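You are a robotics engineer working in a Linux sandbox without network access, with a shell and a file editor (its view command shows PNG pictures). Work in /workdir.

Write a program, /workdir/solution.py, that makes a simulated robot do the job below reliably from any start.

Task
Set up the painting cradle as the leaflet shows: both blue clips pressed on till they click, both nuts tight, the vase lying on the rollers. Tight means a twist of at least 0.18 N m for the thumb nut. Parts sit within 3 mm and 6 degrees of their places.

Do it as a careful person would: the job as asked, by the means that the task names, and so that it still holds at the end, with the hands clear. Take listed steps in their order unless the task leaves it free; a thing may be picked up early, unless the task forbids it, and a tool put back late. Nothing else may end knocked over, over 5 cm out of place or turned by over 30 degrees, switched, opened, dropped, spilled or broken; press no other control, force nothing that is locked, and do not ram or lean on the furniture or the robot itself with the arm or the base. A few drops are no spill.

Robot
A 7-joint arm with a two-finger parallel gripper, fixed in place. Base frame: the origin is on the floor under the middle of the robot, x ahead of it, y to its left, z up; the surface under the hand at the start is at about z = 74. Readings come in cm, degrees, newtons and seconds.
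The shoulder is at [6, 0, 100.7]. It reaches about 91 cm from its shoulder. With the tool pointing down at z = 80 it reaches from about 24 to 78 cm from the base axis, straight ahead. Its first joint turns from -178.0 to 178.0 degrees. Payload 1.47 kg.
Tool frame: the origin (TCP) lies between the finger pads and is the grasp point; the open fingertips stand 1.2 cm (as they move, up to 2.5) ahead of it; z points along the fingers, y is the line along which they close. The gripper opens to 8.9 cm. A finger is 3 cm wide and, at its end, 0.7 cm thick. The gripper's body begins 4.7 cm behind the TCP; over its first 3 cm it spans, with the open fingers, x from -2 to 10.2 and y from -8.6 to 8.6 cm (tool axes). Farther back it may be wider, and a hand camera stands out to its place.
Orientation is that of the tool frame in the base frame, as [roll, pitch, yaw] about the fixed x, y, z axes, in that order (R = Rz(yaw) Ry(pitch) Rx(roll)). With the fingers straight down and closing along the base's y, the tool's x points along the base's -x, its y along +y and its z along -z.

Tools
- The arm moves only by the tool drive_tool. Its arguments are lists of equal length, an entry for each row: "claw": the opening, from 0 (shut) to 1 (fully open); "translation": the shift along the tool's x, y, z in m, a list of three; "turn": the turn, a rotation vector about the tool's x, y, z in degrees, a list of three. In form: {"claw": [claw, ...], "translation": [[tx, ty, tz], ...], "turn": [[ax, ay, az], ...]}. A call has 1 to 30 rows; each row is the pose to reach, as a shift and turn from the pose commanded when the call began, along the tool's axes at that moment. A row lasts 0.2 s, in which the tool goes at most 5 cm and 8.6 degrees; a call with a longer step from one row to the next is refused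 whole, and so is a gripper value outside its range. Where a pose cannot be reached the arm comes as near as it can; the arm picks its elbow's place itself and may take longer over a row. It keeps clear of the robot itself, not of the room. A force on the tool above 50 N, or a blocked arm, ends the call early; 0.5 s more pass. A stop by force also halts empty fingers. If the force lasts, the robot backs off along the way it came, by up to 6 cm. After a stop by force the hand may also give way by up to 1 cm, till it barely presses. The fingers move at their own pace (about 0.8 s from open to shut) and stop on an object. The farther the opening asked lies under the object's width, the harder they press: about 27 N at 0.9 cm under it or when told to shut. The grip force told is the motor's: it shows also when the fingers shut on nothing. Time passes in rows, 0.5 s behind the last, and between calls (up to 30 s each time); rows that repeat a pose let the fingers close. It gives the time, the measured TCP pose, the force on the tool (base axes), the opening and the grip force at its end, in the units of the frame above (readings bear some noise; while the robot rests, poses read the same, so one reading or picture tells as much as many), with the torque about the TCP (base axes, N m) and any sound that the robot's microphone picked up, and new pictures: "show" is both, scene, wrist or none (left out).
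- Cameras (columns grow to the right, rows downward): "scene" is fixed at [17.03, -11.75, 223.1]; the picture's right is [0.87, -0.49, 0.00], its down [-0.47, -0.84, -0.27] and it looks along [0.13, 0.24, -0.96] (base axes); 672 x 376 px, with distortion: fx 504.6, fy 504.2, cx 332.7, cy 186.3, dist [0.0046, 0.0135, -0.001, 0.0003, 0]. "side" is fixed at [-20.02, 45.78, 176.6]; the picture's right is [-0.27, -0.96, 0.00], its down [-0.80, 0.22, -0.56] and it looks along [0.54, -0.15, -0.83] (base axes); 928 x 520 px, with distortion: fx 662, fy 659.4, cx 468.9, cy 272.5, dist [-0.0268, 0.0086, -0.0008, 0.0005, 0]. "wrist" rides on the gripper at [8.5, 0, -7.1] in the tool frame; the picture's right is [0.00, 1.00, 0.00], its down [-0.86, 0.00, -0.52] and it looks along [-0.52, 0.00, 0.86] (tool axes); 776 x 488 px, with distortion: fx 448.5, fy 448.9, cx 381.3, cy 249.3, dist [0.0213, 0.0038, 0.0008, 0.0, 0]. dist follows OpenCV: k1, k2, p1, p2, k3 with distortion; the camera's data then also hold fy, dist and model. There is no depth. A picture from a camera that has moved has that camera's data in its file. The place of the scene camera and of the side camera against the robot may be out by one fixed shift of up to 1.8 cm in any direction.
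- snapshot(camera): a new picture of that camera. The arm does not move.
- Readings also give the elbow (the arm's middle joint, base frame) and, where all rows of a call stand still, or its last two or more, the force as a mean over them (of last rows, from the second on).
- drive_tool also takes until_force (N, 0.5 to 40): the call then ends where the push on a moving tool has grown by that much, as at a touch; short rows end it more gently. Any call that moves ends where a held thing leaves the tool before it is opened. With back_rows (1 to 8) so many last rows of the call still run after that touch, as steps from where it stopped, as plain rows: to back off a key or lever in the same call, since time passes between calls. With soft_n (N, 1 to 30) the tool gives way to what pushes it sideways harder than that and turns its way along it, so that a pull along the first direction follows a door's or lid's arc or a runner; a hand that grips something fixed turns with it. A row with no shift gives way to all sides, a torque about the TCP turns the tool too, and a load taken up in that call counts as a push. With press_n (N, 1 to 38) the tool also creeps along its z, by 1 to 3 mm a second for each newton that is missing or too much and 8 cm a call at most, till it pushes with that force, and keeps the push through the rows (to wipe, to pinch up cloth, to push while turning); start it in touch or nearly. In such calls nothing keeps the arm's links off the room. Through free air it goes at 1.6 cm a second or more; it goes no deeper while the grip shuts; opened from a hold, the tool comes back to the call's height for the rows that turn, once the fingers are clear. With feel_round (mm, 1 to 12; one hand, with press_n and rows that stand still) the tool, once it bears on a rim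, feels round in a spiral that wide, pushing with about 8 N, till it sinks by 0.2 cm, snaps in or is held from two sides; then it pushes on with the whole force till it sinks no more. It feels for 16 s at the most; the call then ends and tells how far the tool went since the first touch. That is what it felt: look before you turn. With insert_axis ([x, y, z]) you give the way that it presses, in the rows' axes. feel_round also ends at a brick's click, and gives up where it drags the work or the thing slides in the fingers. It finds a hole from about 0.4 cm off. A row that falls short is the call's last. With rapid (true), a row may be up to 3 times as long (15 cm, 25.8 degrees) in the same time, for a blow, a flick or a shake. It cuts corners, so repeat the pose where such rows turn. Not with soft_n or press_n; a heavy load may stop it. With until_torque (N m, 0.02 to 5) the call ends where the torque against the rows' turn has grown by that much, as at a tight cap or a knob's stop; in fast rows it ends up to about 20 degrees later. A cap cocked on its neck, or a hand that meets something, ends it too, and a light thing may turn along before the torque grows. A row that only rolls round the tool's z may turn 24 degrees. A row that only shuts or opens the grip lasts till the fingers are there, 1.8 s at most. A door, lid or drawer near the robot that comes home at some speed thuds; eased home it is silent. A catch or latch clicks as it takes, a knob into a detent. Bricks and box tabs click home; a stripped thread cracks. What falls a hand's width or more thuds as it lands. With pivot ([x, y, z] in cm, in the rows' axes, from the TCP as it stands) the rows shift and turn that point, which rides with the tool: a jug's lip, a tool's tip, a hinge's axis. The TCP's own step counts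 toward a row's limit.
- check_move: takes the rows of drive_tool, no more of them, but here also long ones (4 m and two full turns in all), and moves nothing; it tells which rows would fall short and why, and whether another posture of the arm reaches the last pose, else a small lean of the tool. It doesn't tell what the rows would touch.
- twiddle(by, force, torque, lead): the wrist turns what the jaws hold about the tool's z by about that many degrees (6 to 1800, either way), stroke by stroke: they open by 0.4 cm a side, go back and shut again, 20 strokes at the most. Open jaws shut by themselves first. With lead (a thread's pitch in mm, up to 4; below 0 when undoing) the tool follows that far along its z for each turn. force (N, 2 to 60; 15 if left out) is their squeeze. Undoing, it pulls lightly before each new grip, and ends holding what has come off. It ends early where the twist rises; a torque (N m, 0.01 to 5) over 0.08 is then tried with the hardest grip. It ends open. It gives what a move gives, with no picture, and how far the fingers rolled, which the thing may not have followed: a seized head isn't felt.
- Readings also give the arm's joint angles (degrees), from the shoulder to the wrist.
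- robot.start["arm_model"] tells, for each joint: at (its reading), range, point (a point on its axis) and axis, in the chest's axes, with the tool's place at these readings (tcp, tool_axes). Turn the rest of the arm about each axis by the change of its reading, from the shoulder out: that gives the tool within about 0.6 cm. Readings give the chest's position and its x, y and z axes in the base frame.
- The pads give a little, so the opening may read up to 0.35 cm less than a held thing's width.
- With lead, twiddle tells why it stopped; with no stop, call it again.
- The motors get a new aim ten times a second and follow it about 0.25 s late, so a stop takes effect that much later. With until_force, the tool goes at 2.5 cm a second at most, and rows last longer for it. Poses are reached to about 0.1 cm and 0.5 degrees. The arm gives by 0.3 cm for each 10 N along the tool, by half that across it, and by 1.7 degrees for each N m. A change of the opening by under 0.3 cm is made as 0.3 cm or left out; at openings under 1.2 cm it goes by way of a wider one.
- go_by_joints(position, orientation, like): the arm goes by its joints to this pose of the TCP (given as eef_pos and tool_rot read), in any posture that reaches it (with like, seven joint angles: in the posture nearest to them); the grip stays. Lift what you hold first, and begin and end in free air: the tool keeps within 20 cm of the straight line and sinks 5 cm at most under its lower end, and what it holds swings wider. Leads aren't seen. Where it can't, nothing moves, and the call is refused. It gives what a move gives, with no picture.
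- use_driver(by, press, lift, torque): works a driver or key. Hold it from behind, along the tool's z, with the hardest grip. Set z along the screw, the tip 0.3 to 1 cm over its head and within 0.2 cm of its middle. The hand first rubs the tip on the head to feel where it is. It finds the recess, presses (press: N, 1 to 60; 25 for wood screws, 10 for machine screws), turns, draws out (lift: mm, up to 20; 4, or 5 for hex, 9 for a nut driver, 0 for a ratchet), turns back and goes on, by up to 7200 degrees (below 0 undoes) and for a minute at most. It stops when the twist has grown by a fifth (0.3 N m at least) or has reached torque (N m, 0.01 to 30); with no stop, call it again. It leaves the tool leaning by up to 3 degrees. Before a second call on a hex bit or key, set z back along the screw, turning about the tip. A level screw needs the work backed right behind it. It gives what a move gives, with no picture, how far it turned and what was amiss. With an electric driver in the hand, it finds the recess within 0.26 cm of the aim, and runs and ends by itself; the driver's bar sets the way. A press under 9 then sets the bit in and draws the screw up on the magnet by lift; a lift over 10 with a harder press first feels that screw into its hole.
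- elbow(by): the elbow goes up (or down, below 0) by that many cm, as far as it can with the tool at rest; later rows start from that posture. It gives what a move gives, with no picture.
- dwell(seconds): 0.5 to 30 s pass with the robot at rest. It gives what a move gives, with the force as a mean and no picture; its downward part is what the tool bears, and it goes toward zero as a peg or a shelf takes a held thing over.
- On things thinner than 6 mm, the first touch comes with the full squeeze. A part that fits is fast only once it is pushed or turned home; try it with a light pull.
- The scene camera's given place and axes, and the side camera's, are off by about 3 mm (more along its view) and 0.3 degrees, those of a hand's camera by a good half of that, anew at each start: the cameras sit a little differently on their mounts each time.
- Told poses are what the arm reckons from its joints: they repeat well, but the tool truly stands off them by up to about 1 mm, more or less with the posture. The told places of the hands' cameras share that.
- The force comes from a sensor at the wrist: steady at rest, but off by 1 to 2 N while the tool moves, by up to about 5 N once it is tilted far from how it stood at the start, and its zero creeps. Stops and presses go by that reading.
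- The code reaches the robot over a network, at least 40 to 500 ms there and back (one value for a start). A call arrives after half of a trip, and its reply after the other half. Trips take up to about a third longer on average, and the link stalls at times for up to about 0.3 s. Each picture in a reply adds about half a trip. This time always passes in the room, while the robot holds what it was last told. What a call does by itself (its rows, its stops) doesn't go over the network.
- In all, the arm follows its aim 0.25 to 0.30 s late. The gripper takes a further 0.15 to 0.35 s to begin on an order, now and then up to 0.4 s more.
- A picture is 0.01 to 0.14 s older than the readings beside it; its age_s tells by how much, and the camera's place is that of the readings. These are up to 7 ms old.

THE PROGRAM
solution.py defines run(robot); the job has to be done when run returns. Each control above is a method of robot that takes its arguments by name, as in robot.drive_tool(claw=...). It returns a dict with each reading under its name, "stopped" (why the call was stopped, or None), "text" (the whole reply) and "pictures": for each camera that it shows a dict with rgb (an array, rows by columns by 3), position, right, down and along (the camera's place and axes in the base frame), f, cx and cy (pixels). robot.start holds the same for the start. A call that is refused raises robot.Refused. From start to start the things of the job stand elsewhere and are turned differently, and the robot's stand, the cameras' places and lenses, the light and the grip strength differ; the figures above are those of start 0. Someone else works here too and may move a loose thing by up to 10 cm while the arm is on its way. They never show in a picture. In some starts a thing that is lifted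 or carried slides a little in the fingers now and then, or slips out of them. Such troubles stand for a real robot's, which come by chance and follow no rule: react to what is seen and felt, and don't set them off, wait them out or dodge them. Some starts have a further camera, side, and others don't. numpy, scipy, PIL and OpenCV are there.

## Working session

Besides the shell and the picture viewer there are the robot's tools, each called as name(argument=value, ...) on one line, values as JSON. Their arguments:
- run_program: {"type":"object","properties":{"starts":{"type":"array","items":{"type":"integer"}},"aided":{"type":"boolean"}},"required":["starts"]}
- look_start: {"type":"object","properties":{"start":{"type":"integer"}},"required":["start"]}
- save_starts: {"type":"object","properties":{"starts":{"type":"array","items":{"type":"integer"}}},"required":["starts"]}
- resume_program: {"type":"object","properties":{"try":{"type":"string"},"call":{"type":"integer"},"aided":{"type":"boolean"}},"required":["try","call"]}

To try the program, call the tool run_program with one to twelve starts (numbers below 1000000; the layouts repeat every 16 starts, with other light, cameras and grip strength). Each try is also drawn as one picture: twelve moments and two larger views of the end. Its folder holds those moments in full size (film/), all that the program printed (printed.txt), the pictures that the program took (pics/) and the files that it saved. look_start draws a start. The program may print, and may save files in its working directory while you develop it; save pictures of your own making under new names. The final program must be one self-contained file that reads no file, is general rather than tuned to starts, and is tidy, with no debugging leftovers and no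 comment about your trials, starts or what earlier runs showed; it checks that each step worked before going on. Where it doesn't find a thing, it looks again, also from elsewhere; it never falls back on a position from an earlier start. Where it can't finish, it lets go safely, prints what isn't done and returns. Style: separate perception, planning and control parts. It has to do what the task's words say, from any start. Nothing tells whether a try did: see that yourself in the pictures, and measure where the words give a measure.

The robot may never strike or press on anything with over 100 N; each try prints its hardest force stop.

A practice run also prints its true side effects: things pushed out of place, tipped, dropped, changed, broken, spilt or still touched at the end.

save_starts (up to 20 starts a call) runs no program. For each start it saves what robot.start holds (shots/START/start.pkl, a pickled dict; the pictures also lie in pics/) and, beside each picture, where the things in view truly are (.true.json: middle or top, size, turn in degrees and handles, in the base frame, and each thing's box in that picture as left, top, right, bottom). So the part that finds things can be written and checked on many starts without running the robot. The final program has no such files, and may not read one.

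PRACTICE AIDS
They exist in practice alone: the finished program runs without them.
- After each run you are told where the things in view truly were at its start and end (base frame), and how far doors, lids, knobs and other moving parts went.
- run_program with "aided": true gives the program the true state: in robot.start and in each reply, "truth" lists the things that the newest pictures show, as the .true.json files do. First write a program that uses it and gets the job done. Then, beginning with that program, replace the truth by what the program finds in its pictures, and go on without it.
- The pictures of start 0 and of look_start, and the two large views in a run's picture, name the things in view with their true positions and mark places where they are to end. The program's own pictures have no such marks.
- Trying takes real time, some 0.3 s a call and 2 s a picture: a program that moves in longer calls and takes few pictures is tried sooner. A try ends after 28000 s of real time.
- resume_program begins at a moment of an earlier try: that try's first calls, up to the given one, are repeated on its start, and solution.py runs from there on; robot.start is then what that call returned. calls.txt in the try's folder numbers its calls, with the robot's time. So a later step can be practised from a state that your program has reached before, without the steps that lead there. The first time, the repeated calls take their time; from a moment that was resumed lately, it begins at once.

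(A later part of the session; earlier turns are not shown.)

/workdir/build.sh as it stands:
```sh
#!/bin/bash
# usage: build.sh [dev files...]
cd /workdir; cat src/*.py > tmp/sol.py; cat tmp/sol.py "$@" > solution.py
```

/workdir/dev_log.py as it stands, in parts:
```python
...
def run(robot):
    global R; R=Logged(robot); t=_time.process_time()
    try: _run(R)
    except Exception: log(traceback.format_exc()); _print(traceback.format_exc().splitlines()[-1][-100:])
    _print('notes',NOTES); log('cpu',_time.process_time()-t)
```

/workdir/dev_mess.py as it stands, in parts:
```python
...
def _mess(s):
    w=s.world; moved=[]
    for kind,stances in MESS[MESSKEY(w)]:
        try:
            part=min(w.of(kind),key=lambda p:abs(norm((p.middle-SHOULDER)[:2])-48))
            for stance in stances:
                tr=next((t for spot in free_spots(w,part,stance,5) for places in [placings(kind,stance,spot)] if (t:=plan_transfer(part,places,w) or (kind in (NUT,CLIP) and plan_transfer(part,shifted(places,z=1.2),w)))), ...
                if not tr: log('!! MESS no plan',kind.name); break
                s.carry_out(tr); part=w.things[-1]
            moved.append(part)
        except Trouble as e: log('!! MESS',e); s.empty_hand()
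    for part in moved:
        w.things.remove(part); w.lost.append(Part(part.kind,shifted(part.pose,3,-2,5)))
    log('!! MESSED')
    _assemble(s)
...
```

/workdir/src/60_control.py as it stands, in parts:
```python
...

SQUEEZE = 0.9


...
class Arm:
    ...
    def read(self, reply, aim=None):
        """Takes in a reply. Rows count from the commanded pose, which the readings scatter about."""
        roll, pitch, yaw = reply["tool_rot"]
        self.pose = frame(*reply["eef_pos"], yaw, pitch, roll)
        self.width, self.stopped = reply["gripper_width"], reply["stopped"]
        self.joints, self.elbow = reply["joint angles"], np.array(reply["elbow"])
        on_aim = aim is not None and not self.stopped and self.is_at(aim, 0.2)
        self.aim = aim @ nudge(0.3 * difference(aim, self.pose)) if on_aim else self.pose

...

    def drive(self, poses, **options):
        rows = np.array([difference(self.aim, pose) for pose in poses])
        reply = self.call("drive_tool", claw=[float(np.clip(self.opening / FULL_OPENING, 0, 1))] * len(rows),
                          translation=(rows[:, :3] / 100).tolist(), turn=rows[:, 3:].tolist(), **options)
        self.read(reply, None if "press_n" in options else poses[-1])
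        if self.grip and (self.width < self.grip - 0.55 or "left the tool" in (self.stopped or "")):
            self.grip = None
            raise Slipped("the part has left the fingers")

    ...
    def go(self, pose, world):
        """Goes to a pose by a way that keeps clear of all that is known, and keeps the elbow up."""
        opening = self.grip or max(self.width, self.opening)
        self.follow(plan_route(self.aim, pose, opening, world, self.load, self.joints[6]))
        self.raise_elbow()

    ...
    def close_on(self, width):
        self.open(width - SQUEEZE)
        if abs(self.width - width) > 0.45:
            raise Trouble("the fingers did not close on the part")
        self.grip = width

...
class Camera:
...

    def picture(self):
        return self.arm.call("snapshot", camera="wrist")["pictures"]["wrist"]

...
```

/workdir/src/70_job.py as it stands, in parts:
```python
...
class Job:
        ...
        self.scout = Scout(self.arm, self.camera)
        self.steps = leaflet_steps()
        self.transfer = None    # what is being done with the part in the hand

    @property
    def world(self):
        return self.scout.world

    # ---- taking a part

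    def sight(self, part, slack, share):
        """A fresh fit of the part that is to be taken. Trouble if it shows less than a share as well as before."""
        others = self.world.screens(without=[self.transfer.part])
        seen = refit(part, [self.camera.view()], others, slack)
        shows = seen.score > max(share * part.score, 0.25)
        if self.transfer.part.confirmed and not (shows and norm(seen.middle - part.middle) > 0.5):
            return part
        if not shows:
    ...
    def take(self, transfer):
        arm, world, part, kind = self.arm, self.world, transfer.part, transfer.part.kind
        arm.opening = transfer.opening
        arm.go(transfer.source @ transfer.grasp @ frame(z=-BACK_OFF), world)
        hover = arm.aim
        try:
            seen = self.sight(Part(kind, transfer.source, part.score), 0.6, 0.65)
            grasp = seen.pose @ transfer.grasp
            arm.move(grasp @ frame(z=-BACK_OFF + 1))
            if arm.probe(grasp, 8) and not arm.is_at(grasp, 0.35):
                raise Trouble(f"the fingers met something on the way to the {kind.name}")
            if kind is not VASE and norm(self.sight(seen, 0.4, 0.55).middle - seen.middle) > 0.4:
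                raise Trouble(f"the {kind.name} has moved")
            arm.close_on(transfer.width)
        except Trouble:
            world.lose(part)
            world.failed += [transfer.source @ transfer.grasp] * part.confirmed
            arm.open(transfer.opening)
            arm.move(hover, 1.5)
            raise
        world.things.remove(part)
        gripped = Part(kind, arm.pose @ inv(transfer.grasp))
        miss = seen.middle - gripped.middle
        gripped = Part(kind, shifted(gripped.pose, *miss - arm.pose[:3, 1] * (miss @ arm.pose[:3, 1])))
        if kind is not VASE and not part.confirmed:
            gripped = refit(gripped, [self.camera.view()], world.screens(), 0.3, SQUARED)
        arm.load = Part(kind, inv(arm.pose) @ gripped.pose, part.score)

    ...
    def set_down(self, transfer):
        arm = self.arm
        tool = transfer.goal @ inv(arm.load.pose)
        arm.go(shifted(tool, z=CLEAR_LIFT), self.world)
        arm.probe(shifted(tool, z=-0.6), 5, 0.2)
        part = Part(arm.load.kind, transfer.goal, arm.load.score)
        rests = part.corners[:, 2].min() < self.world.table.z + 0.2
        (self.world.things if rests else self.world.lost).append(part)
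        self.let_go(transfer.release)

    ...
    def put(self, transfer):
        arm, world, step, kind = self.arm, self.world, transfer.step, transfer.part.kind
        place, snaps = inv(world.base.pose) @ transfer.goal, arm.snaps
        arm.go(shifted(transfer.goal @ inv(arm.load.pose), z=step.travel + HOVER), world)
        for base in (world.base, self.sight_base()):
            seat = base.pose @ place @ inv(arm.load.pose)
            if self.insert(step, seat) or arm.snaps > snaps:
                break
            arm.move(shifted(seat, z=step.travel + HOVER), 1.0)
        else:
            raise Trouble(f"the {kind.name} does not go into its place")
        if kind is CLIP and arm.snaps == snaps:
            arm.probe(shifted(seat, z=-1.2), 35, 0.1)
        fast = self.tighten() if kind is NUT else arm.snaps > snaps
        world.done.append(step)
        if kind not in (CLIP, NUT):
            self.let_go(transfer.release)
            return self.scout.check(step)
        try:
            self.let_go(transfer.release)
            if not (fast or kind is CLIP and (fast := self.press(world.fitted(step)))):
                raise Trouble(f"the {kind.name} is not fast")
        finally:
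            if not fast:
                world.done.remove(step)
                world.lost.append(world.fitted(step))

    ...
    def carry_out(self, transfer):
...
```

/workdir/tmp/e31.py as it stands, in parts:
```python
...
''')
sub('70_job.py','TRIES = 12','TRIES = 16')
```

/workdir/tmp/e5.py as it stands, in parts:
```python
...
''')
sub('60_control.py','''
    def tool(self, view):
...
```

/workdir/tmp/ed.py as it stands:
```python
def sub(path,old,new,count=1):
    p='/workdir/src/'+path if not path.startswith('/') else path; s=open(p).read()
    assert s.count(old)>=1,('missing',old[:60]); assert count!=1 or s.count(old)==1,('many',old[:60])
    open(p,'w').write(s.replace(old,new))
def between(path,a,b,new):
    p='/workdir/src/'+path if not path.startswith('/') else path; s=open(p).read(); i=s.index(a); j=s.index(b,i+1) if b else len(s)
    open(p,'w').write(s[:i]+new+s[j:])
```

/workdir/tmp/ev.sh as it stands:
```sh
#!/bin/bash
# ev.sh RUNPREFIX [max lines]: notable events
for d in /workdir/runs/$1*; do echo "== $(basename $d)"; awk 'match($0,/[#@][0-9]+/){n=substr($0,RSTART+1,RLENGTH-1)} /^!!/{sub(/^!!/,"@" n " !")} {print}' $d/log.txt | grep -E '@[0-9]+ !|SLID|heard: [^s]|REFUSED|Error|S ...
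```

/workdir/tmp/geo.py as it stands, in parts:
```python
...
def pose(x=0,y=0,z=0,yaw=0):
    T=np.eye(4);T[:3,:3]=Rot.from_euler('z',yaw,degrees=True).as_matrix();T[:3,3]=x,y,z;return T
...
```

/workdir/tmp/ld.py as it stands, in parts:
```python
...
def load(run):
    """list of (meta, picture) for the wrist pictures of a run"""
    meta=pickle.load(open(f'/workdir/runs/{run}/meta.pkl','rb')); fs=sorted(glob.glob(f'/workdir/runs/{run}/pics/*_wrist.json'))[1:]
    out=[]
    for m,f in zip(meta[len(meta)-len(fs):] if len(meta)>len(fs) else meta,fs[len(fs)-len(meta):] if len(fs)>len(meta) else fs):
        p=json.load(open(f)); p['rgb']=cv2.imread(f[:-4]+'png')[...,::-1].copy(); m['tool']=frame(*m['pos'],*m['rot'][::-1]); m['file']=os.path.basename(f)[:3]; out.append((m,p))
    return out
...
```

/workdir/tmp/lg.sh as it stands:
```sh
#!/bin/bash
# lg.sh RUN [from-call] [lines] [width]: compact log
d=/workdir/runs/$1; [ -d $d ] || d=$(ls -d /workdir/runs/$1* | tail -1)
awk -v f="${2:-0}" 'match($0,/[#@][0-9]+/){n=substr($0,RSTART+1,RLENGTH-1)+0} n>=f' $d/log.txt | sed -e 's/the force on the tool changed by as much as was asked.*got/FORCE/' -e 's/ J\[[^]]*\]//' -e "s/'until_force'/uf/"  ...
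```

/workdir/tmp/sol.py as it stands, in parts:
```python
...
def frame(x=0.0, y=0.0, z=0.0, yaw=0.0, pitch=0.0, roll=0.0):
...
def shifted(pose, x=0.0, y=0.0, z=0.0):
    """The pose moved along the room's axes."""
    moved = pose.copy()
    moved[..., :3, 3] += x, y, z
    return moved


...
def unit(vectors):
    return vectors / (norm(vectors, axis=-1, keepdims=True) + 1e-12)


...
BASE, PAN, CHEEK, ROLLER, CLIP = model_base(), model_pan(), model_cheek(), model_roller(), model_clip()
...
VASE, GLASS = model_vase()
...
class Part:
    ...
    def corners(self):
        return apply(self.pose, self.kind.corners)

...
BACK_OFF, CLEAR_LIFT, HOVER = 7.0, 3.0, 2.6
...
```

View /workdir/tmp/a.png

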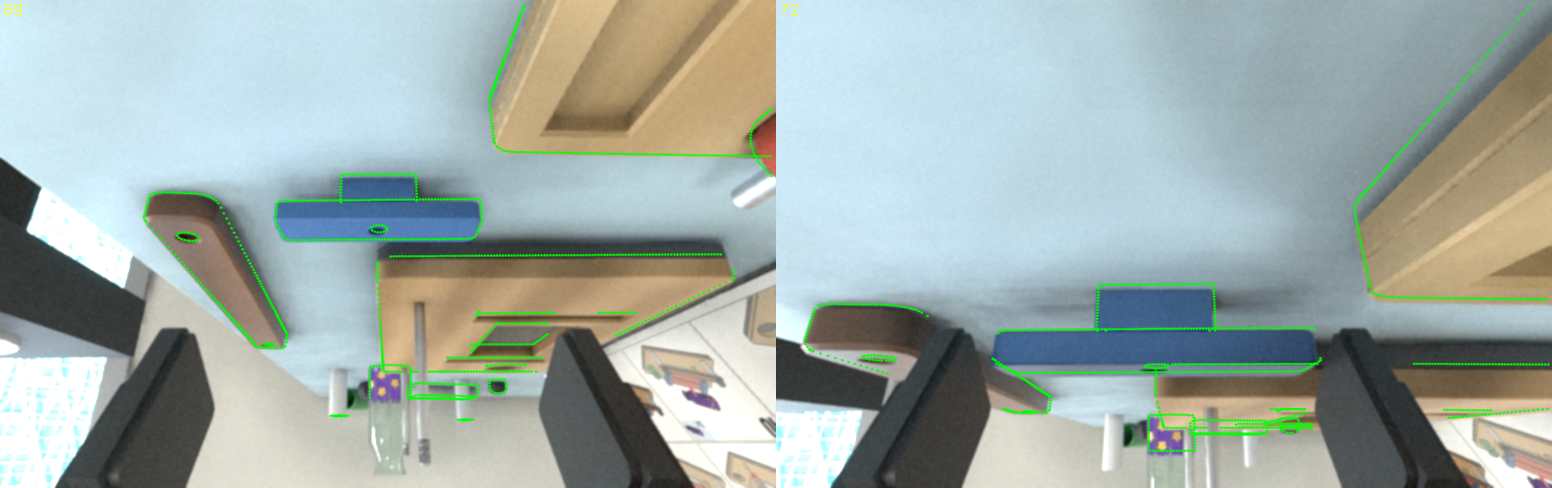

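```bash
cd /workdir/tmp; cat > e32.py <<'E'
from ed import *
C='60_control.py'; J='70_job.py'
sub(C,'SQUEEZE = 0.9\n','SQUEEZE, FIRM_SQUEEZE = 0.4, 0.9    # with the lighter one, a part that slips is not flung away\n')
sub(C,'''        self.width, self.stopped = reply["gripper_width"], reply["stopped"]
''','''        self.width, self.grip_force, self.stopped = reply["gripper_width"], reply["gripper_force"], reply["stopped"]
''')
sub(C,'''        if self.grip and (self.width < self.grip - 0.55 or "left the tool" in (self.stopped or "")):''','''        if self.grip and (not self.has(self.grip) or "left the tool" in (self.stopped or "")):''')
sub(C,'''    def drive(self, poses''','''    def has(self, width):
        """Whether the fingers press on something about this wide."""
        return self.grip_force > 5 and abs(self.width - width) < 0.5

    def drive(self, poses''')
sub(C,'''        if abs(self.width - width) > 0.45:
''','''        if not self.has(width):
''')
sub(C,'''    def picture(self):''','''    def looks_down_on(self, point):
        """From low down, tops glare and a fit is too uncertain."""
        return unit((self.arm.pose @ self.mount)[:3, 3] - point)[2] > 0.45

    def picture(self):''')
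sub(J,'''        arm.go(transfer.source @ transfer.grasp @ frame(z=-BACK_OFF), world)
''','''        self.approach(transfer.source @ transfer.grasp, transfer.source @ transfer.grasp @ frame(z=-BACK_OFF))
''')
sub(J,'''            if kind is not VASE and norm(self.sight''','''            watched = kind is not VASE and self.camera.looks_down_on(seen.middle)
            if watched and norm(self.sight''')
sub(J,"        if kind is not VASE and not part.confirmed:","        if watched and not part.confirmed:")
sub(J,'''    # ---- taking a part
''','''    def approach(self, pose, via):
        """Goes to the place from where the tool is to make for a pose. If it cannot, later plans shun that pose."""
        try:
            self.arm.go(via, self.world)
        except Trouble as trouble:
            self.world.failed += [pose] * 2 * (not isinstance(trouble, Slipped))
            raise

    # ---- taking a part
''')
sub(J,"        arm.go(shifted(tool, z=CLEAR_LIFT), self.world)\n","        self.approach(tool, shifted(tool, z=CLEAR_LIFT))\n")
sub(J,'''        arm.go(shifted(transfer.goal @ inv(arm.load.pose), z=step.travel + HOVER), world)
''','''        seat = transfer.goal @ inv(arm.load.pose)
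        self.approach(seat, shifted(seat, z=step.travel + HOVER))
''')
sub(J,'''        if kind is CLIP and arm.snaps == snaps:
''','''        if kind is CLIP and arm.snaps == snaps:
            arm.opening = transfer.width - FIRM_SQUEEZE
            arm.drive([arm.aim])
''')
sub('/workdir/dev_mess.py',"s.carry_out(tr); part=w.things[-1]","s.carry_out(tr)\n                if w.lost: p=w.lost.pop(); w.things.append(Part(p.kind,shifted(p.pose,z=w.table.z-p.corners[:,2].min())))\n                part=w.things[-1]")
E
python e32.py; cd ..; grep -n "left the tool" -r runs/02*/log.txt | wc -l; ./build.sh dev_log.py dev_mess.py; python -c "import solution"
```

```text
5
```

run_program(starts=[0,13,4], aided=true)

```text
start 0: the program ran to its end; ended at 1495 s after 491 calls; force stops 0; side effects: none; picture: runs/026_start0/film.png
truly, at the start (base frame, cm): cradle base middle [42.4, 31.1, 79.0], turned -45.0 degrees; drip pan middle [60.0, 10.8, 74.9], turned 131.0 degrees; slotted cheek middle [29.7, 65.9, 78.0], turned -44.0 degrees; rubber roller middle [19.2, 49.1, 76.2], turned -48.0 degrees; rest pillar middle [66.1, -5.8, 76.9], turned -177.0 degrees; slotted cheek middle [34.0, 61.7, 78.0], turned -44.0 degrees; rubber roller middle [23.3, 52.8, 76.2], turned -48.0 degrees; rest pillar middle [39.4, 12.1, 76.9], turned 1.0 degrees; hand rest middle [29.1, 25.0, 74.6], turned -55.0 degrees; brush cup middle [60.4, -3.4, 76.4], turned -157.0 degrees; half painted vase middle [74.7, 21.6, 80.0], turned 177.0 degrees; keeper clip middle [21.4, 75.4, 74.9], turned -9.0 degrees; thumb nut middle [43.3, 8.7, 74.9], turned 105.0 degrees; keeper clip middle [15.7, 40.6, 74.9], turned -167.0 degrees; thumb nut middle [48.7, 6.1, 74.9], turned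 -146.0 degrees
truly, at the end (base frame, cm): cradle base middle [42.4, 31.1, 79.0], turned -45.0 degrees; drip pan middle [43.9, 32.7, 75.9], turned 135.0 degrees; slotted cheek middle [49.2, 27.3, 78.2], turned -45.0 degrees; rubber roller middle [45.6, 34.1, 79.6], turned 135.0 degrees; rest pillar middle [30.3, 34.6, 78.9], turned -42.0 degrees; slotted cheek middle [38.7, 37.9, 78.2], turned -45.0 degrees; rubber roller middle [42.4, 31.0, 79.6], turned 135.0 degrees; rest pillar middle [45.7, 18.9, 78.9], turned -48.0 degrees; hand rest middle [38.0, 26.8, 82.4], turned -45.0 degrees; brush cup middle [53.7, 25.3, 77.4], turned 104.0 degrees; half painted vase middle [43.9, 32.7, 82.7], turned 45.0 degrees; keeper clip middle [49.2, 27.3, 80.7], turned -45.0 degrees; thumb nut middle [30.3, 34.5, 83.9], turned -157.0 degrees; keeper clip middle [38.7, 37.9, 80.7], turned 135.0 degrees; thumb nut middle [45.8, 18.9, 83.9], turned 127.0 degrees; leaflet middle [58.0, 47.6, 87.3], turned -47.0 degrees
notes [64, 64, 347, 364, 437, 491]

start 13: the program ran to its end; ended at 190 s after 81 calls; force stops 0; side effects: none; picture: runs/026_start13/film.png
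truly, at the start (base frame, cm): cradle base middle [52.0, 2.0, 79.0], turned -90.0 degrees; drip pan middle [53.2, -42.5, 74.9], turned 167.0 degrees; slotted cheek middle [69.3, 31.0, 78.0], turned -82.0 degrees; rubber roller middle [37.1, 39.6, 75.4], turned -112.0 degrees; rest pillar middle [37.8, -23.5, 76.9], turned -128.0 degrees; slotted cheek middle [70.2, 25.1, 78.0], turned -82.0 degrees; rubber roller middle [55.4, 33.1, 76.2], turned -93.0 degrees; rest pillar middle [55.3, -33.4, 76.9], turned -55.0 degrees; hand rest middle [34.6, 8.8, 74.6], turned -95.0 degrees; brush cup middle [36.2, -33.7, 76.4], turned -16.0 degrees; half painted vase middle [44.3, -19.9, 80.0], turned 3.0 degrees; keeper clip middle [74.2, 43.1, 74.9], turned -74.0 degrees; thumb nut middle [61.1, -35.7, 74.9], turned -175.0 degrees; keeper clip middle [43.7, 21.6, 74.9], turned -90.0 degrees; thumb nut middle [51.6, -27.5, 74.9], turned -21.0 degrees; leaflet middle [74.5, -4.2, 87.3], turned -89.0 degrees
truly, at the end (base frame, cm): cradle base middle [52.0, 2.0, 79.0], turned -90.0 degrees; drip pan middle [53.2, -42.5, 74.9], turned 167.0 degrees; slotted cheek middle [69.3, 31.0, 78.0], turned -82.0 degrees; rubber roller middle [37.1, 39.6, 75.4], turned -112.0 degrees; rest pillar middle [37.8, -23.5, 76.9], turned -128.0 degrees; slotted cheek middle [70.2, 25.1, 78.0], turned -82.0 degrees; rubber roller middle [55.4, 33.1, 76.2], turned -93.0 degrees; rest pillar middle [55.3, -33.4, 76.9], turned -55.0 degrees; hand rest middle [34.6, 8.8, 74.6], turned -95.0 degrees; brush cup middle [39.0, -44.3, 75.8], turned 36.0 degrees; half painted vase middle [44.3, -19.9, 80.0], turned 3.0 degrees; keeper clip middle [74.2, 43.1, 74.9], turned -74.0 degrees; thumb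 nut middle [61.1, -35.7, 74.9], turned -175.0 degrees; keeper clip middle [40.5, 29.6, 75.0], turned 31.0 degrees; thumb nut middle [40.1, -33.9, 75.3], turned -47.0 degrees; roller holder middle [52.6, 33.2, 74.7], turned -93.0 degrees
Stopped: the drip pan could not be fitted
Not done: drip pan, slotted cheek, slotted cheek, rubber roller, rubber roller, keeper clip, keeper 
notes [81, 81, 81, 81, 81, 81, 81, 81, 81, 81, 81, 81, 81, 81, 81, 81, 81, 81, 81, 81, 81, 81, 81, 81, 81, 81, 81, 81, 81, 81, 81, 81, 81, 81, 81, 81, 81, 81, 81, 81, 81, 81, 81, 81, 81, 81, 81, 81, 81, 81, 81, 81, 81, 81, 81, 81, 81, 81, 81, 81, 81, 81, 81, 81, 81, 81, 81, 81, 81, 81, 81, 81, 81, 81, 81, 81, 81, 81, 81, 81, 81, 81, 81, 81, 81, 81, 81, 81, 81, 81, 81, 81, 81, 81, 81, 81, 81, 81, 81, 81, 81]

start 4: the program ran to its end; ended at 179 s after 75 calls; force stops 0; side effects: none; picture: runs/026_start4/film.png
truly, at the start (base frame, cm): cradle base middle [47.0, -3.0, 79.0], turned -90.0 degrees; drip pan middle [55.8, -27.7, 74.9], turned 90.0 degrees; slotted cheek middle [68.2, 25.1, 78.0], turned -71.0 degrees; rubber roller middle [44.1, 22.7, 76.2], turned -90.0 degrees; rest pillar middle [71.4, -38.4, 76.9], turned -70.0 degrees; slotted cheek middle [70.1, 19.4, 78.0], turned -71.0 degrees; rubber roller middle [49.8, 22.7, 76.2], turned -90.0 degrees; rest pillar middle [66.1, -41.9, 76.9], turned 86.0 degrees; hand rest middle [31.1, 6.6, 74.6], turned 110.0 degrees; brush cup middle [39.2, -30.9, 76.4], turned 1.0 degrees; half painted vase middle [32.4, -20.7, 80.0], turned 13.0 degrees; keeper clip middle [45.9, 48.3, 74.9], turned 102.0 degrees; thumb nut middle [34.0, -14.4, 74.9], turned -81.0 degrees; keeper clip middle [33.1, 27.9, 74.9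], turned 116.0 degrees; thumb nut middle [39.7, -24.6, 74.9], turned 159.0 degrees; roller holder middle [46.9, 22.7, 74.7], turned -90.0 degrees
truly, at the end (base frame, cm): cradle base middle [47.0, -3.0, 79.0], turned -90.0 degrees; drip pan middle [55.8, -27.7, 74.9], turned 90.0 degrees; slotted cheek middle [68.2, 25.1, 78.0], turned -71.0 degrees; rubber roller middle [44.1, 22.7, 76.2], turned -90.0 degrees; rest pillar middle [71.4, -38.4, 76.9], turned -70.0 degrees; slotted cheek middle [53.5, 40.6, 78.5], turned -140.0 degrees; rubber roller middle [49.8, 22.7, 76.2], turned -90.0 degrees; rest pillar middle [66.1, -41.9, 76.9], turned 86.0 degrees; hand rest middle [31.1, 6.6, 74.6], turned 110.0 degrees; brush cup middle [33.6, -39.6, 75.8], turned 36.0 degrees; half painted vase middle [32.4, -20.7, 80.0], turned 13.0 degrees; keeper clip middle [45.9, 48.3, 74.9], turned 102.0 degrees; thumb nut middle [34.0, -14.4, 74.9], turned -81.0 degrees; keeper clip middle [29.0, 42.4, 75.0], turned -105.0 degrees; thumb nut middle [39.7, -24.6, 74.9], turned 159.0 degrees
Stopped: the drip pan could not be fitted
Not done: drip pan, slotted cheek, slotted cheek, rubber roller, rubber roller, keeper clip, keeper 
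notes [75, 75, 75, 75, 75, 75, 75, 75, 75, 75, 75, 75, 75, 75, 75, 75, 75, 75, 75, 75, 75, 75, 75, 75, 75, 75, 75, 75, 75, 75, 75, 75, 75, 75, 75, 75, 75, 75, 75, 75, 75, 75, 75, 75, 75, 75, 75, 75, 75, 75, 75, 75, 75, 75, 75, 75, 75, 75, 75, 75, 75, 75, 75, 75, 75, 75, 75, 75, 75, 75, 75, 75, 75, 75, 75, 75, 75, 75, 75, 75, 75, 75, 75, 75, 75, 75, 75, 75, 75, 75, 75, 75, 75, 75, 75, 75, 75, 75, 75, 75, 75]
```

```bash
cd /workdir; tmp/ev.sh 026 12 130; tmp/lg.sh 026_start13 76 12 220;  tmp/lg.sh 026_start4 71 10 220; sed -i "s/_print('notes',NOTES)/_print('notes',sorted(set(NOTES))[:20])/" dev_log.py
```

```text
== 026_start0
@54 ! MESS no plan cup|@64 ! MESS no free way for the arm|@64 ! MESS no plan pillar|@64 ! MESSED|@64 ! a view is left out: no free way for the arm|@70 3s FOUND cup [ 68.89 -15.27 75.74] mytilt90 s0.86 err[-0.21 0.03 -0.06] 0.0 tilt90|@81 4s FOUND nut [54.82 -0.63 75.35] mytilt90 s0.86 err[-0.08 -0.03 0.05] -0.0 tilt90|@92 5s FOUND pillar [65.98 -5.81 76.96] mytilt0 s0.92 err[-0.12 -0.01 0.06] 0.0 tilt0|@347 ! nut: the arm did not get there (out of reach)|@364 ! nut: the arm did not get there (out of reach)|@392 5s FOUND nut [52.56 0.41 74.95] mytilt0 s0.95 err[-0.04 0.01 0.05] -0.0 tilt0|@437 ! vase: the arm did not get there (out of reach)
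== 026_start13
@69 ! MESS the nut does not show where it was|@81 ! MESS no plan clip|@81 ! MESS no free way for the arm|@81 ! MESSED|@81 ! a view is left out: no free way for the arm|@81 ! pan: the camera does not get to see enough|@81 ! a view is left out: no free way for the arm|@81 ! pan: the camera does not get to see enough|@81 ! a view is left out: no free way for the arm|@81 ! pan: the camera does not get to see enough|@81 ! a view is left out: no free way for the arm|@81 ! pan: the camera does not get to see enough
== 026_start4
@54 ! MESS no plan cheek|@62 ! MESS the part has left the fingers|@75 ! MESS no plan pillar|@75 ! MESS no free way for the arm|@75 ! MESSED|@75 ! a view is left out: no free way for the arm|@75 ! pan: the camera does not get to see enough|@75 ! a view is left out: no free way for the arm|@75 ! pan: the camera does not get to see enough|@75 ! a view is left out: no free way for the arm|@75 ! pan: the camera does not get to see enough|@75 ! a view is left out: no free way for the arm
  #76 d7 {uf: 15} t176 p[43.63,21.65,79.75] r[179.9,35.1,89.2] F[0.1,0.4,-0.9] w7.6 g18.2 
> set_down @76 keeper clip cost3.7 lean35/55 open8.9/8.9
  #77 d16  t180 p[41.38,25.39,90.68] r[157.6,-13.4,64.9] F[-0.7,-0.1,-0.7] w7.6 g18.1 
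  #78 d15  t183 p[39.17,28.4,79.25] r[-179.8,-55.0,40.3] F[-1.3,-0.2,-0.3] w7.6 g18.3 
  #79 d18 {uf: 5} t187 p[39.22,28.46,76.24] r[-179.9,-55.0,40.4] F[-1.7,0.2,1.2] w7.6 g17.9 stopped in row 18: FORCE
  #80 d1  t189 p[39.21,28.45,76.24] r[-179.9,-55.0,40.3] F[-1.2,0.3,0.3] w8.88 g0.2 
  #81 d6  t190 p[34.9,24.71,80.24] r[-179.9,-55.0,40.3] F[-1.5,-0.3,-0.3] w8.88 g0.0 
!! MESS no plan keeper clip
> take @81 vase cost0.8 lean40/50 open7.6/6.4
! take @81 Trouble: no free way for the arm
!! MESS no free way for the arm
!! MESSED
  #71 d6 {uf: 15} t166 p[39.96,-31.59,82.59] r[-179.9,35.1,-42.1] F[-0.4,0.0,-0.3] w3.47 g16.8 
> set_down @71 brush cup cost2.2 lean35/55 open6.2/5.0
  #72 d26  t172 p[31.78,-36.98,79.94] r[179.7,-55.0,-54.9] F[-0.4,-0.1,0.0] w3.47 g16.9 
  #73 d18 {uf: 5} t176 p[31.82,-37.05,76.76] r[179.8,-55.1,-54.9] F[-0.5,0.2,1.2] w3.47 g16.8 stopped in row 18: FORCE
  #74 d1  t178 p[31.81,-37.03,76.72] r[179.8,-55.1,-54.9] F[-0.3,0.0,0.0] w5.04 g0.2 
  #75 d6  t180 p[28.5,-32.34,80.72] r[179.8,-55.1,-54.9] F[-0.2,0.0,-0.1] w5.04 g0.1 
!! MESS no plan rest pillar
> take @75 rubber roller cost1.3 lean0/0 open5.4/4.2
! take @75 Trouble: no free way for the arm
!! MESS no free way for the arm
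```

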